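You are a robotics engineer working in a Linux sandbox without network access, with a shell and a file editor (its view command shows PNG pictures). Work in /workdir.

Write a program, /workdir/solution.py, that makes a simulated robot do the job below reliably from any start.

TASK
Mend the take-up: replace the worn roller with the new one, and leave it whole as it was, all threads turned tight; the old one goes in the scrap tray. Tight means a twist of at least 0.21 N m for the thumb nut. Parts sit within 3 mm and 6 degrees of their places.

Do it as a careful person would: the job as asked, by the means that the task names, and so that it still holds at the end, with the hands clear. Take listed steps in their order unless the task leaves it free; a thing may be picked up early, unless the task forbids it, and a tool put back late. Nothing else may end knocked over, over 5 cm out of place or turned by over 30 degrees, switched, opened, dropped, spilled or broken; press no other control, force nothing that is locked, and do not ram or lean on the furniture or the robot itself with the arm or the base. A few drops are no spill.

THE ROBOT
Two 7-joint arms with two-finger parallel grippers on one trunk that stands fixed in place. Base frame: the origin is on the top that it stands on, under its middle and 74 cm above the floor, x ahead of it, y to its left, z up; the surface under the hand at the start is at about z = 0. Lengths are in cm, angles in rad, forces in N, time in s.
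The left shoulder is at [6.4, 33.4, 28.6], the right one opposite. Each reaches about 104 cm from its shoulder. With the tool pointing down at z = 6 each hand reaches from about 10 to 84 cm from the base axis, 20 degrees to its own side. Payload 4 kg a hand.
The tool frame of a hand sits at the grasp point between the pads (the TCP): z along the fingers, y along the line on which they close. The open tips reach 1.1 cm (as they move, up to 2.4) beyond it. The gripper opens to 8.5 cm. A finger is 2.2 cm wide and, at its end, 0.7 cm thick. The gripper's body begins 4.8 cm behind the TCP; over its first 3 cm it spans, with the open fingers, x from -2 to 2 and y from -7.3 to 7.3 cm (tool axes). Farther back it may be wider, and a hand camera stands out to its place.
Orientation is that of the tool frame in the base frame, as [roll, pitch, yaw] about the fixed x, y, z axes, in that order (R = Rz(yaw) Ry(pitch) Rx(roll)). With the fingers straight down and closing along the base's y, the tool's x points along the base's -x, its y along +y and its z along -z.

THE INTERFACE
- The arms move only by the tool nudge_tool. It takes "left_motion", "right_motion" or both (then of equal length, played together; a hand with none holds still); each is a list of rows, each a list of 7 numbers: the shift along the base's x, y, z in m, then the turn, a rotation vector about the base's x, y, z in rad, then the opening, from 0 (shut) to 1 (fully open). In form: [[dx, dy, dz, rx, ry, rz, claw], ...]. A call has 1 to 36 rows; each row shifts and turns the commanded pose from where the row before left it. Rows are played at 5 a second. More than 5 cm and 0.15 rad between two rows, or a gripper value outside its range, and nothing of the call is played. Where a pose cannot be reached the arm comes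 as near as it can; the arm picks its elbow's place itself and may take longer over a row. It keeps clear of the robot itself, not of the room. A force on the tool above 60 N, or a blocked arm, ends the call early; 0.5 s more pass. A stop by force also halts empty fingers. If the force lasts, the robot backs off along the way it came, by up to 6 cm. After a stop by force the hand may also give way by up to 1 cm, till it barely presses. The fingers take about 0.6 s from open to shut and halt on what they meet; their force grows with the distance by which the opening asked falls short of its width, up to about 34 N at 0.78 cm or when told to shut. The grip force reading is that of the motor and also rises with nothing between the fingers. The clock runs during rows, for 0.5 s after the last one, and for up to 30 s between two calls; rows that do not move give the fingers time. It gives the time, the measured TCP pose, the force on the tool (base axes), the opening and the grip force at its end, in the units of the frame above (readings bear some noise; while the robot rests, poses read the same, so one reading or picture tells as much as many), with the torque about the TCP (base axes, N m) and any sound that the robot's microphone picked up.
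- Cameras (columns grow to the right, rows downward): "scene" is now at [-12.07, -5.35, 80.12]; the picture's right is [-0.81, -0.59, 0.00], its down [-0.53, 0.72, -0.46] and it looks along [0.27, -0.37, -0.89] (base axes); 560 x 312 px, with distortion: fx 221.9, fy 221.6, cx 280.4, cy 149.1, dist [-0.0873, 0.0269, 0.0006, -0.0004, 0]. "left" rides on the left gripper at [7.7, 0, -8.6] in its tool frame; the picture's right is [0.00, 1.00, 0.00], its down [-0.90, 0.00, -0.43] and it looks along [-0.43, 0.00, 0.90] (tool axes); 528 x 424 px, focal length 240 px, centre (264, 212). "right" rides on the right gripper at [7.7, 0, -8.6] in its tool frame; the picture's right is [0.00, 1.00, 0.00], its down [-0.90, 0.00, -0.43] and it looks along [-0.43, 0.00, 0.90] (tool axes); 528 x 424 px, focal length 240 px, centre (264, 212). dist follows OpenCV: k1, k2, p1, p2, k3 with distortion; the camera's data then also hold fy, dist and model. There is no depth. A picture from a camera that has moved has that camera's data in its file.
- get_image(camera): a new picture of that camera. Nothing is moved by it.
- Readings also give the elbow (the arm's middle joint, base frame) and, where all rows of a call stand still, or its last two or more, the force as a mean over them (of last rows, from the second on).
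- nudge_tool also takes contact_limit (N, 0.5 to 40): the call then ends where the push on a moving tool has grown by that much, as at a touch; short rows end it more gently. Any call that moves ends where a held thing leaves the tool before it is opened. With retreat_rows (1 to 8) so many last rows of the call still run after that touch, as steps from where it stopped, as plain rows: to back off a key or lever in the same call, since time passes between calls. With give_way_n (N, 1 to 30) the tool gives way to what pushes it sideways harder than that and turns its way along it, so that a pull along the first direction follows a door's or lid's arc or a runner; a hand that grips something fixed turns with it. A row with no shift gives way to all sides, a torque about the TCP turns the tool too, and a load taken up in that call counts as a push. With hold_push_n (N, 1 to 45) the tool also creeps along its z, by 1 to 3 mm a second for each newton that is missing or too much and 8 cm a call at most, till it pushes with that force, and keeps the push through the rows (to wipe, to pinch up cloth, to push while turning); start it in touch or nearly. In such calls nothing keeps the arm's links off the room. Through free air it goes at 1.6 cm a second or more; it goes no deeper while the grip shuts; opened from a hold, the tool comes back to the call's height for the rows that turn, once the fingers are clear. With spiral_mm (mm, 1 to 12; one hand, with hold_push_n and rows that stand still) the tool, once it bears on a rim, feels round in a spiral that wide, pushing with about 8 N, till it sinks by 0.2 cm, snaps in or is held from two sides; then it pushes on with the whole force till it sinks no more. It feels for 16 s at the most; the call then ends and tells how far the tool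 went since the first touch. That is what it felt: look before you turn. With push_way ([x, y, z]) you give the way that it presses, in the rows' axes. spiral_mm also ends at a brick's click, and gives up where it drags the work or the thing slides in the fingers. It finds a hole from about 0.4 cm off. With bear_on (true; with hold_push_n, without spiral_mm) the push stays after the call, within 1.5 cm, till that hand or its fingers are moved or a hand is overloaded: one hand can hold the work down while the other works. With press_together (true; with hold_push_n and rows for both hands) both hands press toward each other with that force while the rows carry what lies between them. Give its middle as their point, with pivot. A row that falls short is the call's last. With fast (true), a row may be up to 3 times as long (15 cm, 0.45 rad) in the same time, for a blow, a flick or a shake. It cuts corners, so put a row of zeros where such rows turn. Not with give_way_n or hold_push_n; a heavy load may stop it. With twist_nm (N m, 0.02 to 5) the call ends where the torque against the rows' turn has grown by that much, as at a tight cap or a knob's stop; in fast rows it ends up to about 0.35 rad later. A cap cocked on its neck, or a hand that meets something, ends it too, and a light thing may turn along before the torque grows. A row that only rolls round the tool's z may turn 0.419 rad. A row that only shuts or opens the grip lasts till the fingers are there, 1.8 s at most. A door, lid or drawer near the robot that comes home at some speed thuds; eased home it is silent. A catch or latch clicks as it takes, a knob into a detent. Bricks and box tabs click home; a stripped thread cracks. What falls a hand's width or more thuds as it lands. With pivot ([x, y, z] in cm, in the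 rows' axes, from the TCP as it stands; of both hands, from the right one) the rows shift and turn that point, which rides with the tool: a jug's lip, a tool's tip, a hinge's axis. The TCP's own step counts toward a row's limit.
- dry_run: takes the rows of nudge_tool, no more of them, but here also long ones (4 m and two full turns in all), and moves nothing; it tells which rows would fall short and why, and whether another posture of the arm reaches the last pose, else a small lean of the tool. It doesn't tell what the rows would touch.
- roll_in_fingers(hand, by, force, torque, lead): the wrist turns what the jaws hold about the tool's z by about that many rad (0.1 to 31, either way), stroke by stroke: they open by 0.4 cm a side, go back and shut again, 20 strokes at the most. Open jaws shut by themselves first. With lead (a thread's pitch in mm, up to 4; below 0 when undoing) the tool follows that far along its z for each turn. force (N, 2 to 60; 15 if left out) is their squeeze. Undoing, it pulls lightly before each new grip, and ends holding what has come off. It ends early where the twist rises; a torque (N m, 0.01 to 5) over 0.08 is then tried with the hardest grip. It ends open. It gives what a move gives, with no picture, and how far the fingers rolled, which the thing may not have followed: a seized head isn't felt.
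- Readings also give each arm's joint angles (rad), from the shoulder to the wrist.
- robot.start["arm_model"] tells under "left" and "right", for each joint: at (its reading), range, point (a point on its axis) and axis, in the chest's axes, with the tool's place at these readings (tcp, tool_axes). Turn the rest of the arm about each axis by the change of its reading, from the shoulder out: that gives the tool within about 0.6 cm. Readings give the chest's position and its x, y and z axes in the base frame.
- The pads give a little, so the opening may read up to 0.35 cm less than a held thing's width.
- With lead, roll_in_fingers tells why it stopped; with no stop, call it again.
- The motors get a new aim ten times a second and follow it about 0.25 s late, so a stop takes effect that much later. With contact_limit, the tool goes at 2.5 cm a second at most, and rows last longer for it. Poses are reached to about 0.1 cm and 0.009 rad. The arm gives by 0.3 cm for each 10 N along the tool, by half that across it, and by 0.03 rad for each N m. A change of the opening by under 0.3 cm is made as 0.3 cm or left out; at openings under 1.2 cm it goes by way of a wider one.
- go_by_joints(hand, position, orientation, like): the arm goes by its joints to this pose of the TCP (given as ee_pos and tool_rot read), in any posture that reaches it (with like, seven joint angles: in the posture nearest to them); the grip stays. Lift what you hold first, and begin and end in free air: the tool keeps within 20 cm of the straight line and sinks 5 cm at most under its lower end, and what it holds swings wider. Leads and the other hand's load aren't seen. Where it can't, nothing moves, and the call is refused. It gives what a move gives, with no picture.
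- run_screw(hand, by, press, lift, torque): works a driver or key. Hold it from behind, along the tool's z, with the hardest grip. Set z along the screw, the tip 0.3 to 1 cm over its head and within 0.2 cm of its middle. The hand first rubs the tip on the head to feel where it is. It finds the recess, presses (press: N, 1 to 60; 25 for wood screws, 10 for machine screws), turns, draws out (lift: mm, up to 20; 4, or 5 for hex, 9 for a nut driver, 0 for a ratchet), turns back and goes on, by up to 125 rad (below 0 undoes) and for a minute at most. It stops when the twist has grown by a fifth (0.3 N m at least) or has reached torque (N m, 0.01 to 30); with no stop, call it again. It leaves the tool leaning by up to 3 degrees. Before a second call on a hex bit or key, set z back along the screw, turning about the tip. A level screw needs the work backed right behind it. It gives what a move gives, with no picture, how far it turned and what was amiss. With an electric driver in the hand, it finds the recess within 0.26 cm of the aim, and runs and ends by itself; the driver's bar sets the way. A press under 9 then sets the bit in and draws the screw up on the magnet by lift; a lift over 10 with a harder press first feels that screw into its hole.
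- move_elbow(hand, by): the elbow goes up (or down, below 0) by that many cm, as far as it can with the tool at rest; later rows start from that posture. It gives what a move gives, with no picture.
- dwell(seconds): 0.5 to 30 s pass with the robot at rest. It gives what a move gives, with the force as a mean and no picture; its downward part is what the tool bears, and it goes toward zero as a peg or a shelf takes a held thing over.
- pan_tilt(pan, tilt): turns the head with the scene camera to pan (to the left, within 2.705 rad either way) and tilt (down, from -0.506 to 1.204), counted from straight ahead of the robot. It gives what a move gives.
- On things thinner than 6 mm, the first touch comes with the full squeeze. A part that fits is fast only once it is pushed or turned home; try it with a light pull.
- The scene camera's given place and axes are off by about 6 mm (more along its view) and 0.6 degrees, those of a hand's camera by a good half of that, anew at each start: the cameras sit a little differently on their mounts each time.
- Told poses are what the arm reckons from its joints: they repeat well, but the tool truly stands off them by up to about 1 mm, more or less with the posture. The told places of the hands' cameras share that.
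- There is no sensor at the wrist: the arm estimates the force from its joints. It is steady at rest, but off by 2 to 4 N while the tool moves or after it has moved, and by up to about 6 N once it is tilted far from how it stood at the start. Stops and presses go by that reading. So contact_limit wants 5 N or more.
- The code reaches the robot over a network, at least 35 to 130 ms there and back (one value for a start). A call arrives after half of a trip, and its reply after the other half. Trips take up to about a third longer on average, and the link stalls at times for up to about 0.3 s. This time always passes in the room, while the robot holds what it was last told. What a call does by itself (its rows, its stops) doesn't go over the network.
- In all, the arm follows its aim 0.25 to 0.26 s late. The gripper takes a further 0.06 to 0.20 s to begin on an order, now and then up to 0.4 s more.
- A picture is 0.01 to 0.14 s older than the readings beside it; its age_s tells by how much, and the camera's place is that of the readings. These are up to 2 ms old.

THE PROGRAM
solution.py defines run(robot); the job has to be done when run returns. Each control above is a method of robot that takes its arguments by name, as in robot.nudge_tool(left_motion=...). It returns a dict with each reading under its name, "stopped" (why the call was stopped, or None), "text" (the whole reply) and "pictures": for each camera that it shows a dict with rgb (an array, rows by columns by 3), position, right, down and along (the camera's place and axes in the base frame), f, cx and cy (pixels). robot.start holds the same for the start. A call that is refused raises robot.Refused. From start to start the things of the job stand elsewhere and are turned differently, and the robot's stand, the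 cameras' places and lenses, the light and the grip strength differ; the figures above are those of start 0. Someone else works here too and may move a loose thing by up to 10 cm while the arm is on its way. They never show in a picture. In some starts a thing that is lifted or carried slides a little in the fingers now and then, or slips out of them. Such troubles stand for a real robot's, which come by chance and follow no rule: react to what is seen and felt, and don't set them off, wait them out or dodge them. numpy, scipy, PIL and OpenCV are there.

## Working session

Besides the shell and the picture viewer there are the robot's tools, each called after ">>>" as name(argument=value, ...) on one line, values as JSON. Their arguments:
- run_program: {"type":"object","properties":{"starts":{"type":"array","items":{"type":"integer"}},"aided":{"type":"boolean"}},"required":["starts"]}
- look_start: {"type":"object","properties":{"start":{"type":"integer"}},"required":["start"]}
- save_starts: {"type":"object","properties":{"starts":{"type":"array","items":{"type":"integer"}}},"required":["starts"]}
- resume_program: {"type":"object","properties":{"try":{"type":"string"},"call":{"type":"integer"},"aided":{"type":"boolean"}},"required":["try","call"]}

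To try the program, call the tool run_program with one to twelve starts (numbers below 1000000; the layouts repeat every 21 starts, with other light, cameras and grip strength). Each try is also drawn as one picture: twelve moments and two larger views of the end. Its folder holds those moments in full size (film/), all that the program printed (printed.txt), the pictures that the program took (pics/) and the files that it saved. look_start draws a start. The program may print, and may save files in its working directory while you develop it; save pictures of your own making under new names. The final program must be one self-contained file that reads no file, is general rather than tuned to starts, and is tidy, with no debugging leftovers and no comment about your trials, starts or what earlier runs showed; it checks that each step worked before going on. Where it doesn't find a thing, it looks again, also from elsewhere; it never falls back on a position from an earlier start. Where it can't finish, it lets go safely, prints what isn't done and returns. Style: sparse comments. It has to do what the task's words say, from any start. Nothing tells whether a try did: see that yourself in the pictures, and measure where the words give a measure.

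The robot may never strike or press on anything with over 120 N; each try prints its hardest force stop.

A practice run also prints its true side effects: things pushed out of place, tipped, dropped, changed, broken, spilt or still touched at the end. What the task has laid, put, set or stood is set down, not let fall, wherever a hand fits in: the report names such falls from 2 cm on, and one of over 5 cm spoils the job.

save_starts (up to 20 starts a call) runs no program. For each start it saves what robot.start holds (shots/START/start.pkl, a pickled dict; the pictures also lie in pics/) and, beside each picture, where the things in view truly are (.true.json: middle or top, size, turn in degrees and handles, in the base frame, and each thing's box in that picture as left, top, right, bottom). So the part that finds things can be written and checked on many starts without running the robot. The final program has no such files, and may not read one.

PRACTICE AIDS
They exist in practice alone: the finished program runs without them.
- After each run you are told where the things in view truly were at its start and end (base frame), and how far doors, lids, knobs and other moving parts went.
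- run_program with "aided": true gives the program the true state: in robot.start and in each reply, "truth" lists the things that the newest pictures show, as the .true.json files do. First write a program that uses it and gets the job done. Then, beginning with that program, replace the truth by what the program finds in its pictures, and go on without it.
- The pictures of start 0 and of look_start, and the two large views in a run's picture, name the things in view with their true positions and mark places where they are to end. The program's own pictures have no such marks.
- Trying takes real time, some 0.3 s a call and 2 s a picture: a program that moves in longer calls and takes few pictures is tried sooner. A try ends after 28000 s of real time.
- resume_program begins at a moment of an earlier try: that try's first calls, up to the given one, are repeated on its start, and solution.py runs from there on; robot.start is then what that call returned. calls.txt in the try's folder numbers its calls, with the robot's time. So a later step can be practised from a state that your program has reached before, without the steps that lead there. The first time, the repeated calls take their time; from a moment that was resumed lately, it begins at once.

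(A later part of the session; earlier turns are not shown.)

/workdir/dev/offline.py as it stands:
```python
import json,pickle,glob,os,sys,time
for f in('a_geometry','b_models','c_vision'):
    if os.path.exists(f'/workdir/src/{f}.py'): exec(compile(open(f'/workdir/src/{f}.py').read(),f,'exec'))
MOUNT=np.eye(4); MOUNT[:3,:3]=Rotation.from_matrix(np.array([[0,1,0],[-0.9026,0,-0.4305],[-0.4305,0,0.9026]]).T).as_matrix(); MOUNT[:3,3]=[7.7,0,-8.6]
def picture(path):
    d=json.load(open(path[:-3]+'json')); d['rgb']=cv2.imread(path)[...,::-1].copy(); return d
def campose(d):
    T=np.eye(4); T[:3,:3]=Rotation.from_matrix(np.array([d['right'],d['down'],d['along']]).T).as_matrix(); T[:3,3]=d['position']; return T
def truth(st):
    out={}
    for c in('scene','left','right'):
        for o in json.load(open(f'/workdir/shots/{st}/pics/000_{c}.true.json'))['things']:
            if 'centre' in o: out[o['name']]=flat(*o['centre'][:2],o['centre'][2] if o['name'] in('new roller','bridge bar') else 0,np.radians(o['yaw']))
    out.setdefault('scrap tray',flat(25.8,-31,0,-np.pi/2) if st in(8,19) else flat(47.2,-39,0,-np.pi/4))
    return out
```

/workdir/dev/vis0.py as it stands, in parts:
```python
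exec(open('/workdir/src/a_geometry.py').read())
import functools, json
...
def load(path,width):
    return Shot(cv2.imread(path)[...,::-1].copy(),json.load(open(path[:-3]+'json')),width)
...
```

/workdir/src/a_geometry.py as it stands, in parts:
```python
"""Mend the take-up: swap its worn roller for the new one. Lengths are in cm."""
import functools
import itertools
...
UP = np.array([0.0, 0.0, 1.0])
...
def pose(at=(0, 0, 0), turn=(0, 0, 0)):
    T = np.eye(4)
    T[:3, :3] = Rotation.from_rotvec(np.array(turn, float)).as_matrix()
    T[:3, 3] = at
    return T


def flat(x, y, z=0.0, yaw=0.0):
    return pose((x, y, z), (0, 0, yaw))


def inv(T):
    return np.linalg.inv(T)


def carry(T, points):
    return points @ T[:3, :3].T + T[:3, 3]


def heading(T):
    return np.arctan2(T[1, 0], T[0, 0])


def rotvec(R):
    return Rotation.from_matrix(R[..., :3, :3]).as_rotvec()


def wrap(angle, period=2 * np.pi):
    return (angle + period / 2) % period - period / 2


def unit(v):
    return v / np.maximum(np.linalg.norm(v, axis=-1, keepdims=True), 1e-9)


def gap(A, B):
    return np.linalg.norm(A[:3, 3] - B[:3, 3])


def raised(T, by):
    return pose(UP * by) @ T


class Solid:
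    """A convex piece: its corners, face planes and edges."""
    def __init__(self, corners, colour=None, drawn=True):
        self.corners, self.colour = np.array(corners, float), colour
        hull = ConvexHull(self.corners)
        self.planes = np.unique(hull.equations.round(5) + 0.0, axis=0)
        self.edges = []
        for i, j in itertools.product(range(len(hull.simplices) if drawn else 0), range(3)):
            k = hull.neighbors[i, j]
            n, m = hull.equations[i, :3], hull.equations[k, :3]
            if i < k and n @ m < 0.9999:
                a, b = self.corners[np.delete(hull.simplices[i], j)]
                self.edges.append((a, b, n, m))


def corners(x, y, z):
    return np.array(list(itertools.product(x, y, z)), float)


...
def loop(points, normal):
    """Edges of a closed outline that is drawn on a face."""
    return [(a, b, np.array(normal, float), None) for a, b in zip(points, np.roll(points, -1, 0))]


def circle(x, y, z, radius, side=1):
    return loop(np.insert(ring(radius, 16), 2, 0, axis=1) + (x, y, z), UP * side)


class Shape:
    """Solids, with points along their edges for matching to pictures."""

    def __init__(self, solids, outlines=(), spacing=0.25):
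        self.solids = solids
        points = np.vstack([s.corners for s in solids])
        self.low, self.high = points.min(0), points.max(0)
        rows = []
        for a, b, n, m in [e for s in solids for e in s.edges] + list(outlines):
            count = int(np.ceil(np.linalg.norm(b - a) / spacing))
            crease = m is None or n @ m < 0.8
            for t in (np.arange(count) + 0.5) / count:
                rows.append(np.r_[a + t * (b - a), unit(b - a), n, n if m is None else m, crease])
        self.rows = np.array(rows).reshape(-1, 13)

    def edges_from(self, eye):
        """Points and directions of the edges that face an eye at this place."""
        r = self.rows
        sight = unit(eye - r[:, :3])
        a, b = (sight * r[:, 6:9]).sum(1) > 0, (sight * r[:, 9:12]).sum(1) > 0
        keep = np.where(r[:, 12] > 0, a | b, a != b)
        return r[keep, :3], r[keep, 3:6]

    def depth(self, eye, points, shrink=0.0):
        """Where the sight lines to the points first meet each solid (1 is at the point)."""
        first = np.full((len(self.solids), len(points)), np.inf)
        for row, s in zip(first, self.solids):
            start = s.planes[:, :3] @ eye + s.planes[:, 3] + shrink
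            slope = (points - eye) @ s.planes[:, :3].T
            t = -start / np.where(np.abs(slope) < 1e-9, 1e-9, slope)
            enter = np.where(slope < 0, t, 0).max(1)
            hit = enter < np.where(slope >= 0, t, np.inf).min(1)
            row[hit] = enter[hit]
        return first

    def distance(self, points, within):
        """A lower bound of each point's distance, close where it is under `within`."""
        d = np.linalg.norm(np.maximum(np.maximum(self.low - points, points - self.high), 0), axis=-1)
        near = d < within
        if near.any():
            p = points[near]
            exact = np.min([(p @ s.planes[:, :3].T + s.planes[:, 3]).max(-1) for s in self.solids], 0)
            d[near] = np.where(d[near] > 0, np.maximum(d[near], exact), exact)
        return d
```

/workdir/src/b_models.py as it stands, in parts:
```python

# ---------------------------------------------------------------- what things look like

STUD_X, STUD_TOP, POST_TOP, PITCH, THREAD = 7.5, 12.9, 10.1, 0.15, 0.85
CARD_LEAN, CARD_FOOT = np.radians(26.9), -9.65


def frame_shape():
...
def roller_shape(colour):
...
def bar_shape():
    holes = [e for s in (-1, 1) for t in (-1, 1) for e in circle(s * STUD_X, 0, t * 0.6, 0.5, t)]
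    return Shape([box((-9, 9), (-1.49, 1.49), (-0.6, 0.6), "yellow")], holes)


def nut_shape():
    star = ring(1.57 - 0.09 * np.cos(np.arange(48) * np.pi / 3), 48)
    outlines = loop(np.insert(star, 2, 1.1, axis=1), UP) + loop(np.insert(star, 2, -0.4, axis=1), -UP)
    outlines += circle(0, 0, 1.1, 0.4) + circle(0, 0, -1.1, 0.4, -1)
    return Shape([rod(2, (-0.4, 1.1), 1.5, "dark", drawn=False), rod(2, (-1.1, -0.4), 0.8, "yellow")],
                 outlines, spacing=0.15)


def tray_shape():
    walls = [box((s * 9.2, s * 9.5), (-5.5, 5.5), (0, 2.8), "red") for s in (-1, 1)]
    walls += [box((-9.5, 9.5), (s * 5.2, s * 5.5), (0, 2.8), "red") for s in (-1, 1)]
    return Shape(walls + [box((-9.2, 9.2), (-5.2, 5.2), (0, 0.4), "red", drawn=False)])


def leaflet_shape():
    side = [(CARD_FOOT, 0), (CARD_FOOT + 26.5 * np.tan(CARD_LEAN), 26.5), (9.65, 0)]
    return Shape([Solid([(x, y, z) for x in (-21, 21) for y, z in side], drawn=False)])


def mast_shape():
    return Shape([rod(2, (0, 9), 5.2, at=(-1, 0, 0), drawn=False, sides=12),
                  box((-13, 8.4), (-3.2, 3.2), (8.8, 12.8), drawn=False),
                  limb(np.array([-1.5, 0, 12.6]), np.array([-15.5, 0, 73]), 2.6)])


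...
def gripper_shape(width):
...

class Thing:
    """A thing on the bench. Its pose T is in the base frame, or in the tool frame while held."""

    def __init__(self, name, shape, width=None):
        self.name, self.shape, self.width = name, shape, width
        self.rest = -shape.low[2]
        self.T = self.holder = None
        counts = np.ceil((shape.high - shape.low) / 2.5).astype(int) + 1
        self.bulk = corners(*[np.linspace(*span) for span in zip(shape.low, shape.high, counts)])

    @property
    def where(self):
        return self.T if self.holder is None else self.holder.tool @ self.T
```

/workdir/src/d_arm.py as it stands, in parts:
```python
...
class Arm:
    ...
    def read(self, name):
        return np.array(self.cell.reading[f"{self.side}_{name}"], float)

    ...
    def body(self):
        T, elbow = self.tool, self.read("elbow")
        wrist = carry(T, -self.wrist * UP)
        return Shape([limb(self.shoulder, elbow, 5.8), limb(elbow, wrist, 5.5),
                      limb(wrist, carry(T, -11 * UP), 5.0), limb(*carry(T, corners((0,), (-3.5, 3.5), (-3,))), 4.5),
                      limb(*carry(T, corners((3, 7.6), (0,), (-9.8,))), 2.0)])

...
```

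```bash
cd /workdir && python3 - <<'E'
s=open('src/a_geometry.py').read()
s=s.replace('''        self.corners, self.colour = np.array(corners, float), colour
''','''        self.corners, self.colour, self.drawn = np.array(corners, float), colour, drawn
''')
s=s.replace('''        self.solids = solids
        points''','''        self.solids, self.outlines = solids, list(outlines)
        points''')
s=s.replace("for e in s.edges] + list(outlines):","for e in s.edges] + self.outlines:")
s=s.replace('''# ---------------------------------------------------------------- what''','XX')
s=s.rstrip('\n')+'''


def joined(members):
    """One shape out of several, each at its pose."""
    solids = [Solid(carry(T, s.corners), s.colour, s.drawn) for shape, T in members for s in shape.solids]
    outlines = [(carry(T, a), carry(T, b), T[:3, :3] @ n, None)
                for shape, T in members for a, b, n, _ in shape.outlines]
    return Shape(solids, outlines)
'''
open('src/a_geometry.py','w').write(s)
s=open('src/b_models.py').read()
s=s.replace('''def leaflet_shape():
    side = [(CARD_FOOT, 0), (CARD_FOOT + 26.5 * np.tan(CARD_LEAN), 26.5), (9.65, 0)]
    return Shape([Solid([(x, y, z) for x in (-21, 21) for y, z in side], drawn=False)])
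''','''def leaflet_shape():
    foot, top = np.array([0, -9.65, 0]), np.array([0, 3.8, 26.5])
    card = np.array([end + (x, 0, 0) for x, end in [(-21, foot), (21, foot), (21, top), (-21, top)]])
    face = unit(np.cross((1, 0, 0), top - foot))
    return Shape([Solid(np.vstack([card, card - 0.2 * face]), "busy", drawn=False),
                  Solid(np.vstack([card - 0.2 * face, corners((-21, 21), (9.65,), (0,))]), drawn=False)],
                 loop(card, face), spacing=1.0)
''')
s=s.replace("CARD_LEAN, CARD_FOOT = np.radians(26.9), -9.65\n","")
i=s.index('class Thing:')
s=s[:i]+'''class Thing:
    """A thing on the bench. Its pose T is in the base frame, or in the tool frame while held."""

    def __init__(self, name, shape, width=None, period=np.pi, tumbles=()):
        self.name, self.shape, self.width, self.period = name, shape, width, period
        points = np.vstack([s.corners for s in shape.solids])
        turns = [pose(turn=(angle, 0, 0)) for angle in (0, *tumbles)]
        self.attitudes = [raised(T, -carry(T, points)[:, 2].min()) for T in turns]
        self.T = self.holder = None
        counts = np.ceil((shape.high - shape.low) / 2.5).astype(int) + 1
        self.bulk = corners(*[np.linspace(*span) for span in zip(shape.low, shape.high, counts)])

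    @property
    def where(self):
        return self.T if self.holder is None else self.holder.tool @ self.T
'''
open('src/b_models.py','w').write(s)
E
cat > src/c_vision.py <<'E'


# ---------------------------------------------------------------- seeing

# Lightness, red over green and green over blue (the bench top has 1, 0, 0), then their tolerances.
COLOURS = {"yellow": ((0.95, 0.24, 0.70), (0.70, 0.25, 0.42)),
           "green": ((0.55, -0.20, 0.05), (0.50, 0.13, 0.16)),
           "red": ((0.68, 1.05, -0.03), (0.70, 0.60, 0.30)),
           "blue": ((0.80, -0.58, -0.28), (0.80, 0.42, 0.26)),
           "dark": ((0.33, 0.02, -0.04), (0.33, 0.16, 0.20)),
           "brown": ((0.48, 0.27, 0.15), (0.40, 0.20, 0.16)),
           "cream": ((1.25, 0.04, 0.08), (0.80, 0.09, 0.055))}


def colour_signs(rgb):
    """For each colour a map from -1 (not there) to 1; "busy" stands for print and glints."""
    smooth = cv2.GaussianBlur(rgb.astype(np.float32), (0, 0), 0.8) + 4
    light = smooth.mean(2)
    plain = (np.ptp(smooth, axis=2) < 0.3 * light) & (light >= np.percentile(light, 40))
    r, g, b = (smooth / np.median(smooth[plain] if plain.any() else smooth[0], 0)).transpose(2, 0, 1)
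    light = (r + g + b) / 3
    tint = np.dstack([light, (r - g) / light, (g - b) / light])
    signs = {name: 3 - 3 * np.linalg.norm((tint - middle) / spread, axis=2)
             for name, (middle, spread) in COLOURS.items()}
    signs["busy"] = cv2.morphologyEx(np.log(light), cv2.MORPH_GRADIENT, np.ones((7, 7))) / 0.1 - 2
    return {name: np.clip(sign, -1, 1).astype(np.float32) for name, sign in signs.items()}


def sample(image, uv, method=cv2.INTER_LINEAR):
    uv = uv.astype(np.float32)
    return cv2.remap(image, uv[..., 0], uv[..., 1], method, borderMode=cv2.BORDER_REPLICATE)


class Shot:
    """A picture freed of distortion. Screens are (shape, pose) pairs that may hide things in it."""

    STEP = 4

    def __init__(self, picture, screens, fix):
        self.f, self.centre = picture["f"], np.array([picture["cx"], picture["cy"]]) - 0.5
        rgb = np.asarray(picture["rgb"])
        if picture.get("dist") is not None:
            lens, ideal = (np.array([[self.f, 0, self.centre[0]], [0, fy, self.centre[1]], [0, 0, 1]])
                           for fy in (picture["fy"], self.f))
            rgb = cv2.undistort(rgb, lens, np.array(picture["dist"], float), None, ideal)
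        axes = np.array([picture["right"], picture["down"], picture["along"]]).T
        self.told = pose(picture["position"], rotvec(axes))
        self.camera = self.told @ fix
        self.size = np.array(rgb.shape[1::-1])
        self.tone = cv2.GaussianBlur(np.sqrt(rgb.astype(np.float32) / 255 + 0.02), (0, 0), 0.7)
        self.signs = colour_signs(rgb)
        self.grid = np.dstack(np.meshgrid(*[np.arange(0, n + self.STEP, self.STEP) for n in self.size]))
        self.robot = cv2.erode(self.depths(screens), np.ones((3, 3)))

    def project(self, points, camera=None):
        p = carry(inv(self.camera if camera is None else camera), points)
        return p[..., :2] / np.maximum(p[..., 2:], 0.5) * self.f + self.centre, p[..., 2]

    def layers(self, shape, T):
        """The depth of each solid of a shape on the coarse grid of pixels."""
        rays = np.insert((self.grid.reshape(-1, 2) - self.centre) / self.f, 2, 1, axis=1)
        to_shape = inv(T) @ self.camera
        return shape.depth(to_shape[:3, 3], carry(to_shape, rays)).reshape(-1, *self.grid.shape[:2])

    def depths(self, screens):
        return np.min([self.layers(*screen).min(0) for screen in screens], 0)

    def shows(self, uv, depth, nearest):
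        inside = (depth > 2) & (uv > 4).all(-1) & (uv < self.size - 5).all(-1)
        cell = np.rint(np.clip(uv, 0, self.size - 1) / self.STEP).astype(int)
        return inside & (depth < nearest[cell[..., 1], cell[..., 0]])

    def edges(self, shape, T, screens):
        """The shape's edge points that should show, their pixels and the normals there."""
        eye = self.camera[:3, 3]
        local, along = shape.edges_from(carry(inv(T), eye))
        points = carry(T, local)
        uv, depth = self.project(points)
        tangent = self.project(carry(T, local + 0.01 * along))[0] - uv
        seen = self.shows(uv, depth, self.robot) & (np.linalg.norm(tangent, axis=1) * depth > 0.0025 * self.f)
        for other, place in [(shape, T), *screens]:
            shrink, slack = (0.03, 0.12) if other is shape else (-0.03, 0.25)
            first = other.depth(carry(inv(place), eye), carry(inv(place), points[seen]), shrink).min(0)
            seen[seen] = first > 1 - slack / depth[seen]
        return local[seen], uv[seen], unit(tangent[seen])[:, ::-1] * (-1, 1)

    def nearest_edges(self, uv, normals, reach):
        """How far along each normal the likeliest edge lies, and how strong it is."""
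        steps = np.arange(-reach - 1, reach + 1.01, 0.5)
        line = uv[:, None] + steps[:, None] * normals[:, None]
        sideways = normals[:, None, ::-1] * (1, -1)
        profile = sum(sample(self.tone, line + s * sideways, cv2.INTER_CUBIC) for s in (-1, 0, 1)) / 3
        slope = np.linalg.norm(profile[:, 2:] - profile[:, :-2], axis=2)
        before, here, after, steps = slope[:, :-2], slope[:, 1:-1], slope[:, 2:], steps[2:-2]
        strength = np.where((here >= before) & (here > after), np.minimum(here / 0.1, 1), 0)
        best = np.arange(len(uv)), (strength * np.exp(-0.5 * (steps / (0.6 * reach)) ** 2)).argmax(1)
        peak = 0.25 * (before - after)[best] / np.minimum((before - 2 * here + after)[best], -1e-6)
        return steps[best[1]] + np.clip(peak, -0.25, 0.25), strength[best]

    def likeness(self, shape, T, screens):
        """From 0 to 1: how well outline and colours bear out a shape at this pose."""
        _, uv, normals = self.edges(shape, T, screens)
        if len(uv) < 0.3 * len(shape.rows) * 0.4:
            return 0.0
        offset, strength = self.nearest_edges(uv, normals, 2)
        outline = (np.exp(-0.5 * offset ** 2) * np.minimum(strength / 0.25, 1)).mean()
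        layers = self.layers(shape, T)
        seen = self.shows(self.grid, layers.min(0), np.minimum(self.robot, self.depths(screens)) if screens
                          else self.robot)
        pixels, colours = self.grid[seen], np.array([s.colour or "" for s in shape.solids])[layers.argmin(0)[seen]]
        votes = [self.signs[c][v, u] for c, (u, v) in zip(colours, pixels) if c]
        return outline * min(1, 0.8 + 0.8 * np.mean(votes)) if votes else 0.0

    def candidates(self, thing, screens, around, radius, count=6):
        """Resting poses at which the thing's colours show within its outline and not round it."""
        size = np.linalg.norm((thing.shape.high - thing.shape.low)[:2])
        cell, reach = np.clip(size / 35, 0.35, 1.4), radius + size / 2 + 2
        steps = np.arange(-reach, reach, cell)
        places = np.dstack(np.meshgrid(around[0] + steps, around[1] + steps))
        nearest = np.minimum(self.robot, self.depths(screens)) if screens else self.robot
        colours = {s.colour for s in thing.shape.solids} - {None}
        signs = {**self.signs, None: -np.max([self.signs[c] for c in colours], 0)}

        @functools.lru_cache(None)
        def from_above(colour, height):
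            uv, depth = self.project(np.insert(places, 2, height, axis=2))
            return sample(signs[colour], uv) * self.shows(uv, depth, nearest)

        found = []
        for rest in thing.attitudes:
            marks, score, turn = top_view(thing.shape, rest, cell), -np.ones(places.shape[:2]), 0.0
            upright = abs(rest[2, 2]) > 0.9
            for yaw in np.arange(0, thing.period if upright else 2 * np.pi, np.clip(3.5 * cell / size, 0.1, 0.5)):
                sums = {True: 0.0, False: 0.0}
                for (colour, height), weights in marks.items():
                    middle = (len(weights) // 2,) * 2
                    turned = cv2.warpAffine(weights, cv2.getRotationMatrix2D(middle, -np.degrees(yaw), 1), weights.shape)
                    sums[colour is None] += cv2.filter2D(from_above(colour, height), -1, turned)
                new = (sums[False] + 1) * (sums[True] + 1.3) / 4.6
                score, turn = np.maximum(score, new), np.where(new > score, yaw, turn)
            peaks = (score == cv2.dilate(score, np.ones((5, 5)))) & (score > 0.3)
            peaks &= np.linalg.norm(places - around[:2], axis=2) < radius
            found += [(s, flat(*p, 0, a) @ rest) for s, p, a in zip(score[peaks], places[peaks], turn[peaks])]
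        return sorted(found, key=lambda f: -f[0])[:count]


def top_view(shape, T, cell):
    """Weights of a shape's cells seen from above, by colour and height; None is the rim round it."""
    half = int(np.linalg.norm(np.maximum(-shape.low, shape.high)[:2]) / cell) + 5
    steps = np.arange(-half, half + 1) * cell
    ground = corners(steps, steps, (0,))[:, [1, 0, 2]]
    heights = 1e4 * (1 - shape.depth(carry(inv(T), 1e4 * UP), carry(inv(T), ground)))
    colours = np.array([s.colour or "" for s in shape.solids])[heights.argmax(0)].reshape(len(steps), -1)
    top = np.maximum(heights.max(0), -1).reshape(colours.shape)
    top[colours == ""] = -1
    rim = (cv2.dilate(top, np.ones((7, 7))) >= 0) & (cv2.dilate(top, np.ones((3, 3))) < 0)
    level = np.round(np.where(rim, cv2.dilate(top, np.ones((7, 7))), top) / (2 * cell)) * 2 * cell
    groups = {str(c): (colours == c) & (top >= 0) for c in np.unique(colours[top >= 0])}
    total = sum(np.sqrt(cells.sum()) for cells in groups.values())
    weights = {c: cells / np.sqrt(cells.sum()) / total for c, cells in groups.items()}
    weights[None] = rim / rim.sum()
    return {(c, h): (w * (level == h)).astype(np.float32) for c, w in weights.items() for h in np.unique(level[w > 0])}


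def refine(shape, T, shots, screens, spread, reaches=(7, 4, 2.5, 2), axes=np.eye(4), camera_spread=(1e-5,) * 6):
    """Fit a shape's edges to pictures. Returns its pose and a correction of the camera's.

    The spreads say how far each may be off: shifts, then turns, the shape's along the given axes.
    """
    middle = pose(T[:3, 3], rotvec(axes))
    spreads, x = np.r_[spread, camera_spread], np.zeros(12)
    cameras = [shot.camera for shot in shots]

    def placed(x):
        return middle @ pose(x[:3], x[3:6]) @ inv(middle) @ T, pose(x[6:9], x[9:])

    for reach in reaches:
        matches, weights = [], []
        for shot, camera in zip(shots, cameras):
            view = copy.copy(shot)
            view.camera = camera @ placed(x)[1]
            points, uv, normals = view.edges(shape, placed(x)[0], screens)
            if len(points):
                offset, strength = view.nearest_edges(uv, normals, reach)
                matches.append((shot, camera, points, uv + offset[:, None] * normals, normals))
                weights.append(strength)
        if not matches:
            break

        def misses(x):
            place, fix = placed(x)
            return np.concatenate([((shot.project(carry(place, points), camera @ fix)[0] - uv) * normals).sum(1)
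                                   for shot, camera, points, uv, normals in matches])

        slopes = (np.stack([misses(x + 1e-5 * e) for e in np.eye(12)], 1) - misses(x)[:, None]) / 1e-5
        for _ in range(4):
            miss = misses(x)
            weighted = slopes.T * np.concatenate(weights) / (1 + (miss / (0.25 * reach)) ** 2) / 1.5
            x -= np.linalg.solve(weighted @ slopes + np.diag(spreads ** -2), weighted @ miss + x / spreads ** 2)
    return placed(x)
E
sed -i 's/^import functools/import copy\nimport functools/; /map_coordinates/d' src/a_geometry.py
python3 - <<'E'
s=open('/workdir/src/a_geometry.py').read()
old=s[s.index('    def depth(self'):s.index('    def distance(self')]
new='''    def depth(self, eye, points, shrink=0.0):
        """Where the sight lines to the points first meet each solid (1 is at the point)."""
        first, sight = np.full((len(self.solids), len(points)), np.inf), points - eye
        lines = unit(sight)
        for row, s in zip(first, self.solids):
            to_middle = s.middle - eye
            near = np.flatnonzero(to_middle @ to_middle - (lines @ to_middle) ** 2 < (s.radius + 0.1) ** 2)
            start = s.planes[:, :3] @ eye + s.planes[:, 3] + shrink
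            slope = sight[near] @ s.planes[:, :3].T
            t = -start / np.where(np.abs(slope) < 1e-9, 1e-9, slope)
            enter = np.where(slope < -1e-9, t, 0).max(1)
            hit = enter < np.where(slope >= -1e-9, t, np.inf).min(1)
            row[near[hit]] = enter[hit]
        return first

'''
s=s.replace(old,new)
s=s.replace('''        hull = ConvexHull(self.corners)
''','''        self.middle = self.corners.mean(0)
        self.radius = np.linalg.norm(self.corners - self.middle, axis=1).max()
        hull = ConvexHull(self.corners)
''')
open('/workdir/src/a_geometry.py','w').write(s)
E
cat >> dev/offline.py <<'E'
exec(compile(open('/workdir/src/d_arm.py').read(),'d_arm','exec'))
class Fake: pass
def fake_cell(st):
    c=Fake(); c.robot=Fake(); c.robot.start=c.reading=pickle.load(open(f'/workdir/shots/{st}/start.pkl','rb'))
    c.arms={k:Arm(c,k) for k in('left','right')}; return c
MAST=mast_shape(); I4=np.eye(4)
def start_shots(st):
    c=fake_cell(st); out={}
    for cam,p in c.reading['pictures'].items():
        scr=[(MAST,I4)]+[(a.column,I4) for a in c.arms.values()]+[(gripper_shape(8.5),a.tool) if k==cam else (a.body(),I4) for k,a in c.arms.items()]
        out[cam]=Shot(p,scr,I4); out[cam].rgb=p['rgb']
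    return out
def hand_shot(path,width,fix=I4):
    p=picture(path); tool=campose(p)@inv(MOUNT); s=Shot(p,[(gripper_shape(round(width,1)),tool),(MAST,I4)],fix); s.tool=tool; s.rgb=p['rgb']; return s
def overlay(shot,items,sc=2,screens=()):
    im=cv2.resize((np.clip(shot.tone**2-0.02,0,1)*255).astype(np.uint8)[...,::-1].copy(),None,fx=sc,fy=sc,interpolation=cv2.INTER_CUBIC)
    for k,(sh,T) in enumerate(items):
        _,uv,n=shot.edges(sh,T,items[:k]+items[k+1:]+list(screens))
        for q in uv: cv2.circle(im,tuple(np.round(((q+0.5)*sc-0.5)*16).astype(int)),12,[(0,0,255),(255,0,0),(255,0,255),(0,255,255),(255,255,0),(0,255,0)][k%6],-1,cv2.LINE_AA,4)
    return im
def whole_shape():
    return joined([(frame_shape(),I4),(roller_shape('brown'),flat(0,0,3.7)),(roller_shape('busy'),flat(0,0,7.9)),(bar_shape(),flat(0,0,10.7))]+[(nut_shape(),flat(s*7.5,0,12.4)) for s in(-1,1)])
E
cat > dev/t_start.py <<'E'
exec(open('/workdir/dev/offline.py').read())
things=[Thing('take-up leaflet',leaflet_shape(),period=2*np.pi),Thing('take-up frame',whole_shape()),Thing('scrap tray',tray_shape()),Thing('new roller',roller_shape('blue'))]
for st in map(int,sys.argv[2:]):
    shots=start_shots(st); t=truth(st)
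    for i,th in enumerate(things):
        if str(i) not in sys.argv[1]: continue
        scr=[(o.shape,t[o.name]) for o in things[:i]]; line=f'{st:2d} {th.name[-7:]}'
        for cam in('scene','left','right'):
            t0=time.time(); s=shots[cam]; res=[]
            for sc,T in s.candidates(th,scr,np.array([25,-10]),55,4):
                T2=refine(th.shape,T,[s],scr,(1,1,.3,.01,.01,.1))[0]
                res.append((s.likeness(th.shape,T2,scr),sc,gap(T,t[th.name]),gap(T2,t[th.name]),np.degrees(wrap(heading(T2)-heading(t[th.name]),th.period))))
            good=[r for r in res if r[3]<3 and abs(r[4])<12]; bad=[r for r in res if r not in good]
            line+=' |'+(' ok L%.2f c%.2f d%.1f>%.1f a%3.0f'%max(good) if good else ' '*30)+(' BAD L%.2f c%.2f d%2.0f'%max(bad)[:3] if bad else ' '*20)
        print(line,'%.1fs'%(time.time()-t0))
E
python3 dev/t_start.py 0 $(seq 0 20)
```

```text
 0 leaflet | ok L0.85 c0.68 d2.2>1.0 a  0 BAD L0.42 c0.55 d45 |                               BAD L0.53 c0.58 d 8 |                               BAD L0.71 c0.42 d11 1.5s
 1 leaflet | ok L0.45 c0.66 d2.5>2.6 a -8 BAD L0.49 c0.60 d12 | ok L0.25 c0.39 d2.6>2.7 a -9 BAD L0.43 c0.40 d 6 |                               BAD L0.34 c0.51 d27 1.5s
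 2 leaflet | ok L0.97 c0.62 d2.2>0.5 a  0 BAD L0.48 c0.71 d53 | ok L0.61 c0.56 d1.5>0.7 a -0 BAD L0.48 c0.50 d12 | ok L0.65 c0.51 d1.3>0.6 a  0 BAD L0.56 c0.51 d10 1.6s
 3 leaflet | ok L0.90 c0.66 d3.6>1.3 a  1 BAD L0.47 c0.60 d18 | ok L0.29 c0.45 d3.1>1.8 a  6 BAD L0.40 c0.44 d23 |                               BAD L0.36 c0.38 d 8 1.6s
 4 leaflet |                               BAD L0.46 c0.51 d13 |                               BAD L0.60 c0.47 d16 |                               BAD L0.41 c0.44 d18 1.6s
 5 leaflet | ok L0.63 c0.64 d1.9>0.7 a -2 BAD L0.53 c0.55 d40 | ok L0.52 c0.60 d2.9>2.6 a  0 BAD L0.00 c0.58 d12 |                               BAD L0.41 c0.41 d23 1.5s
 6 leaflet |                               BAD L0.48 c0.62 d 4 | ok L0.45 c0.57 d1.4>1.7 a -1 BAD L0.52 c0.52 d15 |                               BAD L0.33 c0.43 d14 1.4s
 7 leaflet | ok L0.58 c0.69 d3.3>2.8 a -0 BAD L0.50 c0.57 d44 |                               BAD L0.43 c0.55 d 4 |                               BAD L0.75 c0.39 d13 1.4s
 8 leaflet | ok L0.92 c0.56 d1.6>0.4 a -1 BAD L0.21 c0.50 d47 | ok L0.44 c0.50 d1.7>1.4 a  4 BAD L0.57 c0.41 d13 | ok L0.72 c0.53 d1.0>0.4 a -0 BAD L0.39 c0.48 d11 1.4s
 9 leaflet |                               BAD L0.61 c0.67 d 5 |                               BAD L0.52 c0.60 d 4 |                               BAD L0.38 c0.40 d13 1.5s
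10 leaflet |                               BAD L0.53 c0.57 d 3 | ok L0.76 c0.59 d0.3>0.2 a  1 BAD L0.44 c0.52 d11 | ok L0.99 c0.42 d1.5>0.2 a  0 BAD L0.47 c0.45 d15 1.6s
11 leaflet | ok L0.58 c0.61 d2.2>2.1 a  0 BAD L0.48 c0.60 d15 | ok L0.25 c0.42 d2.6>1.4 a  3 BAD L0.32 c0.42 d17 |                               BAD L0.42 c0.41 d15 1.6s
12 leaflet |                               BAD L0.56 c0.60 d18 | ok L0.78 c0.52 d0.2>0.2 a  0 BAD L0.41 c0.42 d17 | ok L0.52 c0.39 d2.7>1.9 a -6 BAD L0.31 c0.41 d15 1.4s
13 leaflet | ok L0.84 c0.65 d1.5>0.9 a  1 BAD L0.71 c0.50 d28 |                               BAD L0.44 c0.45 d 9 |                               BAD L0.43 c0.39 d37 1.5s
14 leaflet |                               BAD L0.48 c0.56 d16 |                               BAD L0.52 c0.56 d31 |                               BAD L0.32 c0.41 d17 1.5s
15 leaflet | ok L0.48 c0.64 d3.3>2.4 a -6 BAD L0.44 c0.54 d48 |                               BAD L0.50 c0.49 d16 | ok L0.46 c0.42 d2.7>2.1 a -7 BAD L0.00 c0.48 d18 1.5s
16 leaflet | ok L0.74 c0.69 d1.4>1.0 a  1 BAD L0.48 c0.55 d20 |                               BAD L0.54 c0.40 d25 | ok L0.95 c0.43 d1.7>0.3 a  0 BAD L0.40 c0.52 d26 1.6s
17 leaflet | ok L0.65 c0.65 d1.2>0.9 a -2 BAD L0.54 c0.61 d16 | ok L0.38 c0.54 d0.7>0.7 a -2 BAD L0.32 c0.47 d19 |                               BAD L0.34 c0.39 d10 1.6s
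18 leaflet |                               BAD L0.44 c0.59 d16 | ok L0.51 c0.60 d2.7>2.4 a -0 BAD L0.66 c0.67 d11 |                               BAD L0.38 c0.42 d19 1.6s
19 leaflet | ok L0.88 c0.62 d1.6>0.7 a  0 BAD L0.51 c0.52 d14 |                               BAD L0.48 c0.35 d 6 | ok L0.59 c0.47 d2.0>0.9 a -0 BAD L0.31 c0.44 d12 1.6s
20 leaflet | ok L0.72 c0.64 d3.1>2.4 a -1 BAD L0.46 c0.60 d17 | ok L0.46 c0.47 d1.7>1.5 a -4 BAD L0.54 c0.50 d23 |                               BAD L0.37 c0.41 d21 1.6s
```

```bash
cd /workdir && sed -i "s/' '\*30)/' -')/; s/' '\*20)/'')/; s/ ok L%.2f c%.2f d%.1f>%.1f a%3.0f/ %.2f c%.2f %.1f>%.1f %.0f/" dev/t_start.py && (python3 dev/t_start.py 123 $(seq 0 10) > /tmp/o1 & python3 dev/t_start.py 123 $(seq 11 20) > /tmp/o2; wait; cat /tmp/o1 /tmp/o2 | sort -k2,3 -s | cut -c1-150)
```

```text
 0  roller | 0.49 c0.43 1.8>1.8 2 BAD L0.00 c0.38 d35 | - BAD L0.00 c0.37 d61 | 0.94 c0.89 0.4>0.5 0 BAD L0.01 c0.37 d38 1.0s
 1  roller | 0.84 c0.60 0.3>0.3 1 BAD L0.00 c0.40 d29 | - BAD L0.00 c0.38 d28 | 0.84 c0.94 0.2>0.3 0 BAD L0.00 c0.38 d28 0.9s
 2  roller | 0.86 c0.59 0.8>0.7 -0 BAD L0.00 c0.37 d38 | - BAD L0.00 c0.38 d64 | - BAD L0.00 c0.38 d49 1.0s
 3  roller | - BAD L0.00 c0.41 d41 | - BAD L0.00 c0.37 d44 | 0.86 c0.58 0.2>0.4 1 BAD L0.00 c0.39 d44 1.0s
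 4  roller | 0.85 c0.60 1.8>1.2 -0 BAD L0.00 c0.40 d32 | - BAD L0.00 c0.37 d44 | 0.92 c0.89 0.9>0.5 -0 BAD L0.00 c0.38 d28 1.0s
 5  roller | 0.00 c0.44 2.4>1.9 -1 BAD L0.00 c0.39 d33 | 0.18 c0.42 2.9>2.8 5 BAD L0.00 c0.37 d69 | 0.92 c0.93 0.6>0.8 -0 BAD L0.01 c0.38 d40 1.0s
 6  roller | - BAD L0.00 c0.40 d19 | - BAD L0.00 c0.38 d47 | 0.63 c0.56 1.2>1.4 2 BAD L0.00 c0.37 d44 0.9s
 7  roller | - BAD L0.00 c0.38 d35 | - BAD L0.00 c0.36 d16 | - BAD L0.00 c0.36 d 9 0.9s
 8  roller | 0.85 c0.83 0.6>0.5 -1 BAD L0.00 c0.37 d36 | - BAD L0.00 c0.39 d56 | - BAD L0.00 c0.36 d47 1.0s
 9  roller | - BAD L0.00 c0.41 d29 | - BAD L0.00 c0.37 d49 | 0.88 c0.92 0.5>0.7 -0 BAD L0.00 c0.37 d25 1.0s
10  roller | 0.85 c0.65 1.2>0.6 0 BAD L0.02 c0.38 d32 | 0.61 c0.46 0.9>1.6 -1 BAD L0.00 c0.38 d36 | 0.89 c0.66 0.6>0.1 1 BAD L0.00 c0.36 d14 1.0s
11  roller | 0.83 c0.49 1.8>1.2 0 BAD L0.00 c0.40 d26 | - BAD L0.00 c0.37 d56 | 0.89 c0.80 0.5>0.5 -0 BAD L0.00 c0.36 d23 0.9s
12  roller | - BAD L0.00 c0.41 d33 | - BAD L0.00 c0.38 d50 | 0.87 c0.55 0.7>0.0 -0 BAD L0.00 c0.38 d48 0.9s
13  roller | - BAD L0.00 c0.41 d30 | - BAD L0.00 c0.37 d46 | 0.00 c0.37 2.4>2.4 3 BAD L0.00 c0.37 d45 0.9s
14  roller | 0.85 c0.60 2.6>1.7 -0 BAD L0.00 c0.41 d35 | 0.17 c0.42 2.5>2.1 -0 BAD L0.00 c0.38 d25 | 0.89 c0.70 0.7>0.5 -0 BAD L0.00 c0.37 d37 0.9s
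15  roller | - BAD L0.00 c0.39 d34 | - BAD L0.00 c0.37 d64 | 0.87 c0.62 0.1>0.6 -1 BAD L0.00 c0.36 d17 1.0s
16  roller | - BAD L0.00 c0.42 d33 | - BAD L0.00 c0.38 d32 | 0.89 c0.66 0.1>0.5 1 BAD L0.00 c0.37 d47 1.0s
17  roller | - BAD L0.00 c0.41 d35 | - BAD L0.00 c0.37 d64 | 0.88 c0.63 0.2>0.7 0 BAD L0.00 c0.37 d43 0.9s
18  roller | 0.87 c0.72 1.5>1.3 -1 BAD L0.00 c0.42 d24 | - BAD L0.52 c0.46 d 2 | 0.90 c0.93 0.3>0.0 -0 BAD L0.00 c0.37 d39 0.9s
19  roller | 0.87 c0.70 0.3>0.5 -0 BAD L0.00 c0.38 d18 | - BAD L0.00 c0.37 d48 | - BAD L0.00 c0.37 d47 0.9s
20  roller | 0.00 c0.44 2.5>2.9 1 BAD L0.00 c0.41 d26 | - BAD L0.00 c0.37 d44 | 0.79 c0.67 0.7>0.1 0 BAD L0.00 c0.38 d43 1.0s
 0 ap tray | 0.84 c0.90 1.3>0.5 1 BAD L0.00 c0.46 d40 | 0.62 c0.84 0.2>1.2 -0 BAD L0.34 c0.48 d 8 | 0.71 c0.89 0.9>1.1 1 BAD L0.00 c0.38 d22 0.7s
 1 ap tray | 0.82 c0.90 0.6>0.5 1 BAD L0.00 c0.46 d44 | 0.60 c0.74 0.5>0.8 0 BAD L0.41 c0.53 d 5 | 0.65 c0.91 0.9>0.8 1 BAD L0.36 c0.52 d 6 0.7s
 2 ap tray | 0.77 c0.41 1.6>0.9 -3 BAD L0.77 c0.40 d 5 | - BAD L0.00 c0.40 d59 | 0.66 c0.73 1.1>0.7 -0 BAD L0.68 c0.49 d 6 0.7s
 3 ap tray | 0.82 c0.93 1.6>1.0 1 BAD L0.00 c0.47 d39 | 0.62 c0.76 0.2>1.1 0 BAD L0.32 c0.47 d 7 | 0.59 c0.87 1.2>1.3 -2 BAD L0.00 c0.39 d22 0.7s
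 4 ap tray | 0.80 c0.91 1.1>1.2 1 BAD L0.00 c0.46 d39 | 0.64 c0.75 0.2>1.3 0 BAD L0.50 c0.51 d 5 | 0.51 c0.83 1.4>1.5 1 BAD L0.00 c0.39 d15 0.7s
 5 ap tray | 0.88 c0.88 1.6>1.7 1 BAD L0.00 c0.45 d37 | 0.63 c0.89 0.5>0.6 -1 BAD L0.00 c0.38 d58 | 0.67 c0.89 1.4>1.5 0 BAD L0.00 c0.39 d24 0.7s
 6 ap tray | 0.76 c0.87 2.1>1.7 2 BAD L0.62 c0.51 d 6 | 0.63 c0.88 0.5>0.8 -1 BAD L0.00 c0.42 d33 | 0.61 c0.79 0.9>0.6 -1 BAD L0.56 c0.53 d 6 0.7s
 7 ap tray | 0.84 c0.91 1.2>0.9 1 BAD L0.00 c0.44 d42 | 0.61 c0.86 1.3>1.1 -1 BAD L0.00 c0.38 d28 | 0.65 c0.89 0.9>1.4 -1 BAD L0.00 c0.39 d28 0.7s
 8 ap tray | 0.69 c0.88 1.1>0.9 -0 BAD L0.51 c0.50 d 5 | - BAD L0.00 c0.40 d47 | 0.76 c0.96 0.4>0.8 0 BAD L0.57 c0.49 d 6 0.7s
 9 ap tray | 0.83 c0.91 2.1>1.9 1 BAD L0.00 c0.45 d37 | 0.62 c0.87 0.9>1.2 -0 BAD L0.00 c0.38 d23 | 0.66 c0.89 0.8>1.3 0 BAD L0.00 c0.38 d21 0.7s
10 ap tray | 0.85 c0.90 1.4>0.8 1 BAD L0.00 c0.45 d38 | 0.62 c0.81 0.9>0.8 -0 BAD L0.40 c0.49 d 8 | 0.68 c0.89 0.9>1.2 0 BAD L0.00 c0.38 d17 0.7s
11 ap tray | 0.85 c0.90 1.4>1.5 1 BAD L0.00 c0.46 d36 | 0.49 c0.73 0.2>0.9 2 BAD L0.38 c0.52 d 5 | 0.72 c0.84 1.5>0.6 0 BAD L0.00 c0.39 d23 0.7s
12 ap tray | 0.82 c0.90 1.6>0.8 1 BAD L0.00 c0.46 d37 | 0.62 c0.82 0.9>1.4 -1 BAD L0.42 c0.48 d 5 | 0.71 c0.86 0.9>0.9 -0 BAD L0.43 c0.54 d 6 0.7s
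13 ap tray | 0.78 c0.91 1.4>0.9 2 BAD L0.00 c0.46 d40 | 0.64 c0.71 0.6>1.3 1 BAD L0.44 c0.52 d 5 | 0.47 c0.80 0.9>1.3 -4 BAD L0.00 c0.38 d24 0.6s
14 ap tray | 0.86 c0.88 2.1>1.5 1 BAD L0.00 c0.46 d41 | 0.67 c0.84 0.9>1.0 -0 BAD L0.20 c0.48 d 7 | 0.70 c0.86 0.8>1.0 0 BAD L0.00 c0.39 d24 0.7s
15 ap tray | 0.79 c0.90 1.3>0.9 1 BAD L0.56 c0.50 d 6 | 0.63 c0.63 0.5>1.0 0 BAD L0.44 c0.40 d 5 | 0.68 c0.88 0.6>1.0 0 BAD L0.00 c0.39 d15 0.7s
16 ap tray | 0.81 c0.91 0.2>1.0 1 BAD L0.00 c0.46 d36 | 0.47 c0.46 0.5>1.0 -1 BAD L0.40 c0.42 d 5 | 0.63 c0.92 0.6>0.8 0 BAD L0.00 c0.39 d27 0.7s
17 ap tray | 0.86 c0.90 0.8>1.0 1 BAD L0.00 c0.45 d43 | 0.53 c0.87 1.2>1.3 -1 BAD L0.00 c0.39 d61 | 0.71 c0.87 0.8>1.4 0 BAD L0.00 c0.38 d21 0.7s
18 ap tray | 0.82 c0.90 1.9>1.1 1 BAD L0.00 c0.46 d38 | 0.64 c0.84 0.8>1.9 -1 BAD L0.32 c0.49 d 8 | 0.70 c0.89 0.9>0.2 1 BAD L0.00 c0.39 d17 0.7s
19 ap tray | 0.68 c0.89 1.5>0.3 -0 BAD L0.51 c0.49 d 6 | - BAD L0.00 c0.40 d51 | 0.67 c0.63 0.7>0.8 -0 BAD L0.46 c0.53 d 5 0.7s
20 ap tray | 0.79 c0.92 2.5>1.8 2 BAD L0.00 c0.46 d38 | 0.51 c0.67 0.7>0.7 2 BAD L0.45 c0.50 d 5 | 0.61 c0.89 0.9>1.4 0 BAD L0.00 c0.36 d23 0.7s
 0 p frame | - BAD L0.00 c0.37 d24 | - BAD L0.00 c0.36 d14 | - BAD L0.00 c0.36 d22 0.5s
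 1 p frame | - BAD L0.00 c0.35 d45 | - BAD L0.00 c0.35 d65 | - BAD L0.00 c0.38 d65 0.5s
 2 p frame | - BAD L0.00 c0.36 d51 | - BAD L0.00 c0.36 d16 | - BAD L0.00 c0.35 d14 0.5s
 3 p frame | 0.84 c0.36 1.3>1.0 -0 BAD L0.00 c0.38 d20 | - BAD L0.00 c0.36 d18 | - BAD L0.00 c0.39 d59 0.5s
 4 p frame | - BAD L0.00 c0.38 d20 | - BAD L0.00 c0.35 d63 | - BAD L0.00 c0.36 d33 0.5s
 5 p frame | - BAD L0.00 c0.37 d24 | - BAD L0.00 c0.36 d 9 | - BAD L0.00 c0.35 d29 0.5s
 6 p frame | - BAD L0.00 c0.37 d22 | - BAD L0.00 c0.36 d52 | - BAD L0.00 c0.34 d61 0.5s
 7 p frame | - BAD L0.00 c0.36 d28 | - BAD L0.00 c0.36 d49 | - BAD L0.00 c0.36 d22 0.5s
 8 p frame | - BAD L0.00 c0.36 d43 | - BAD L0.00 c0.36 d17 | 0.00 c0.40 0.9>0.2 -4 BAD L0.00 c0.36 d45 0.5s
 9 p frame | - BAD L0.00 c0.36 d47 | - BAD L0.00 c0.35 d 9 | - BAD L0.00 c0.36 d 9 0.5s
10 p frame | - BAD L0.00 c0.37 d21 | - BAD L0.00 c0.36 d 7 | - BAD L0.00 c0.36 d32 0.5s
11 p frame | - BAD L0.00 c0.35 d40 | - BAD L0.00 c0.34 d16 | 0.00 c0.36 1.5>1.1 -8 BAD L0.27 c0.34 d 4 0.5s
12 p frame | - BAD L0.00 c0.37 d23 | - BAD L0.00 c0.37 d 6 | 0.00 c0.35 2.4>2.4 -7 BAD L0.00 c0.38 d59 0.5s
13 p frame | 0.77 c0.35 0.7>0.4 1 BAD L0.00 c0.36 d52 | - BAD L0.00 c0.36 d51 | - BAD L0.00 c0.36 d63 0.5s
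14 p frame | - BAD L0.00 c0.36 d33 | - BAD L0.00 c0.36 d15 | - BAD L0.00 c0.35 d24 0.5s
15 p frame | - BAD L0.00 c0.37 d21 | - BAD L0.00 c0.34 d19 | 0.00 c0.36 2.0>1.7 -8 BAD L0.00 c0.35 d 8 0.5s
16 p frame | - BAD L0.00 c0.35 d25 | - BAD L0.00 c0.35 d66 | - BAD L0.00 c0.36 d24 0.5s
17 p frame | - BAD L0.00 c0.36 d29 | - BAD L0.00 c0.36 d53 | 0.00 c0.36 2.3>2.2 -4 BAD L0.00 c0.36 d 7 0.5s
18 p frame | - BAD L0.00 c0.37 d23 | - BAD L0.00 c0.36 d18 | - BAD L0.12 c0.35 d 5 0.5s
19 p frame | - BAD L0.00 c0.38 d51 | - BAD L0.00 c0.36 d 6 | 0.00 c0.38 1.4>1.1 -1 BAD L0.00 c0.37 d 4 0.5s
20 p frame | - BAD L0.00 c0.37 d22 | - BAD L0.00 c0.35 d17 | 0.00 c0.35 1.3>1.4 3 BAD L0.00 c0.35 d 7 0.5s
```

```bash
cd /workdir && cat > /tmp/l.py <<'E'
exec(open('/workdir/dev/offline.py').read())
ims=[]
for st,cam in[(8,'scene'),(10,'left'),(0,'scene'),(14,'scene'),(4,'scene'),(9,'scene')]:
    s=start_shots(st)[cam]; T=truth(st)['take-up leaflet']
    if st in(8,10,0): T=refine(leaflet_shape(),T,[s],[],(1,1,.3,.01,.01,.1))[0]
    u,v=np.meshgrid(np.arange(-24,24,.1),np.arange(33,-3,-.1)); P=np.dstack([u,-9.65+v*13.45/29.72,v*26.5/29.72])
    uv=s.project(carry(T,P))[0]; im=(np.clip(sample(s.tone,uv)**2-.02,0,1)*255).astype(np.uint8)[...,::-1].copy()
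    for x in range(-20,21,5): cv2.line(im,(240+x*10,0),(240+x*10,8),(0,0,255))
    for y in range(0,31,5): cv2.line(im,(0,330-y*10),(8,330-y*10),(0,0,255))
    ims.append(im)
row=[]
for st in(0,7,12):
    s=start_shots(st)['right']; T=refine(tray_shape(),truth(st)['scrap tray'],[s],[],(1,1,.3,.01,.01,.1))[0]
    o=overlay(s,[(tray_shape(),T)],4); c=(s.project(T[:3,3])[0]*4).astype(int); row.append(cv2.getRectSubPix(o,(480,480),tuple(map(float,c))))
cv2.imwrite('/tmp/b.png',np.vstack([np.hstack(ims[:3]),np.hstack(ims[3:]),np.hstack(row)]))
E
python3 /tmp/l.py
```

```text
(no output)
```

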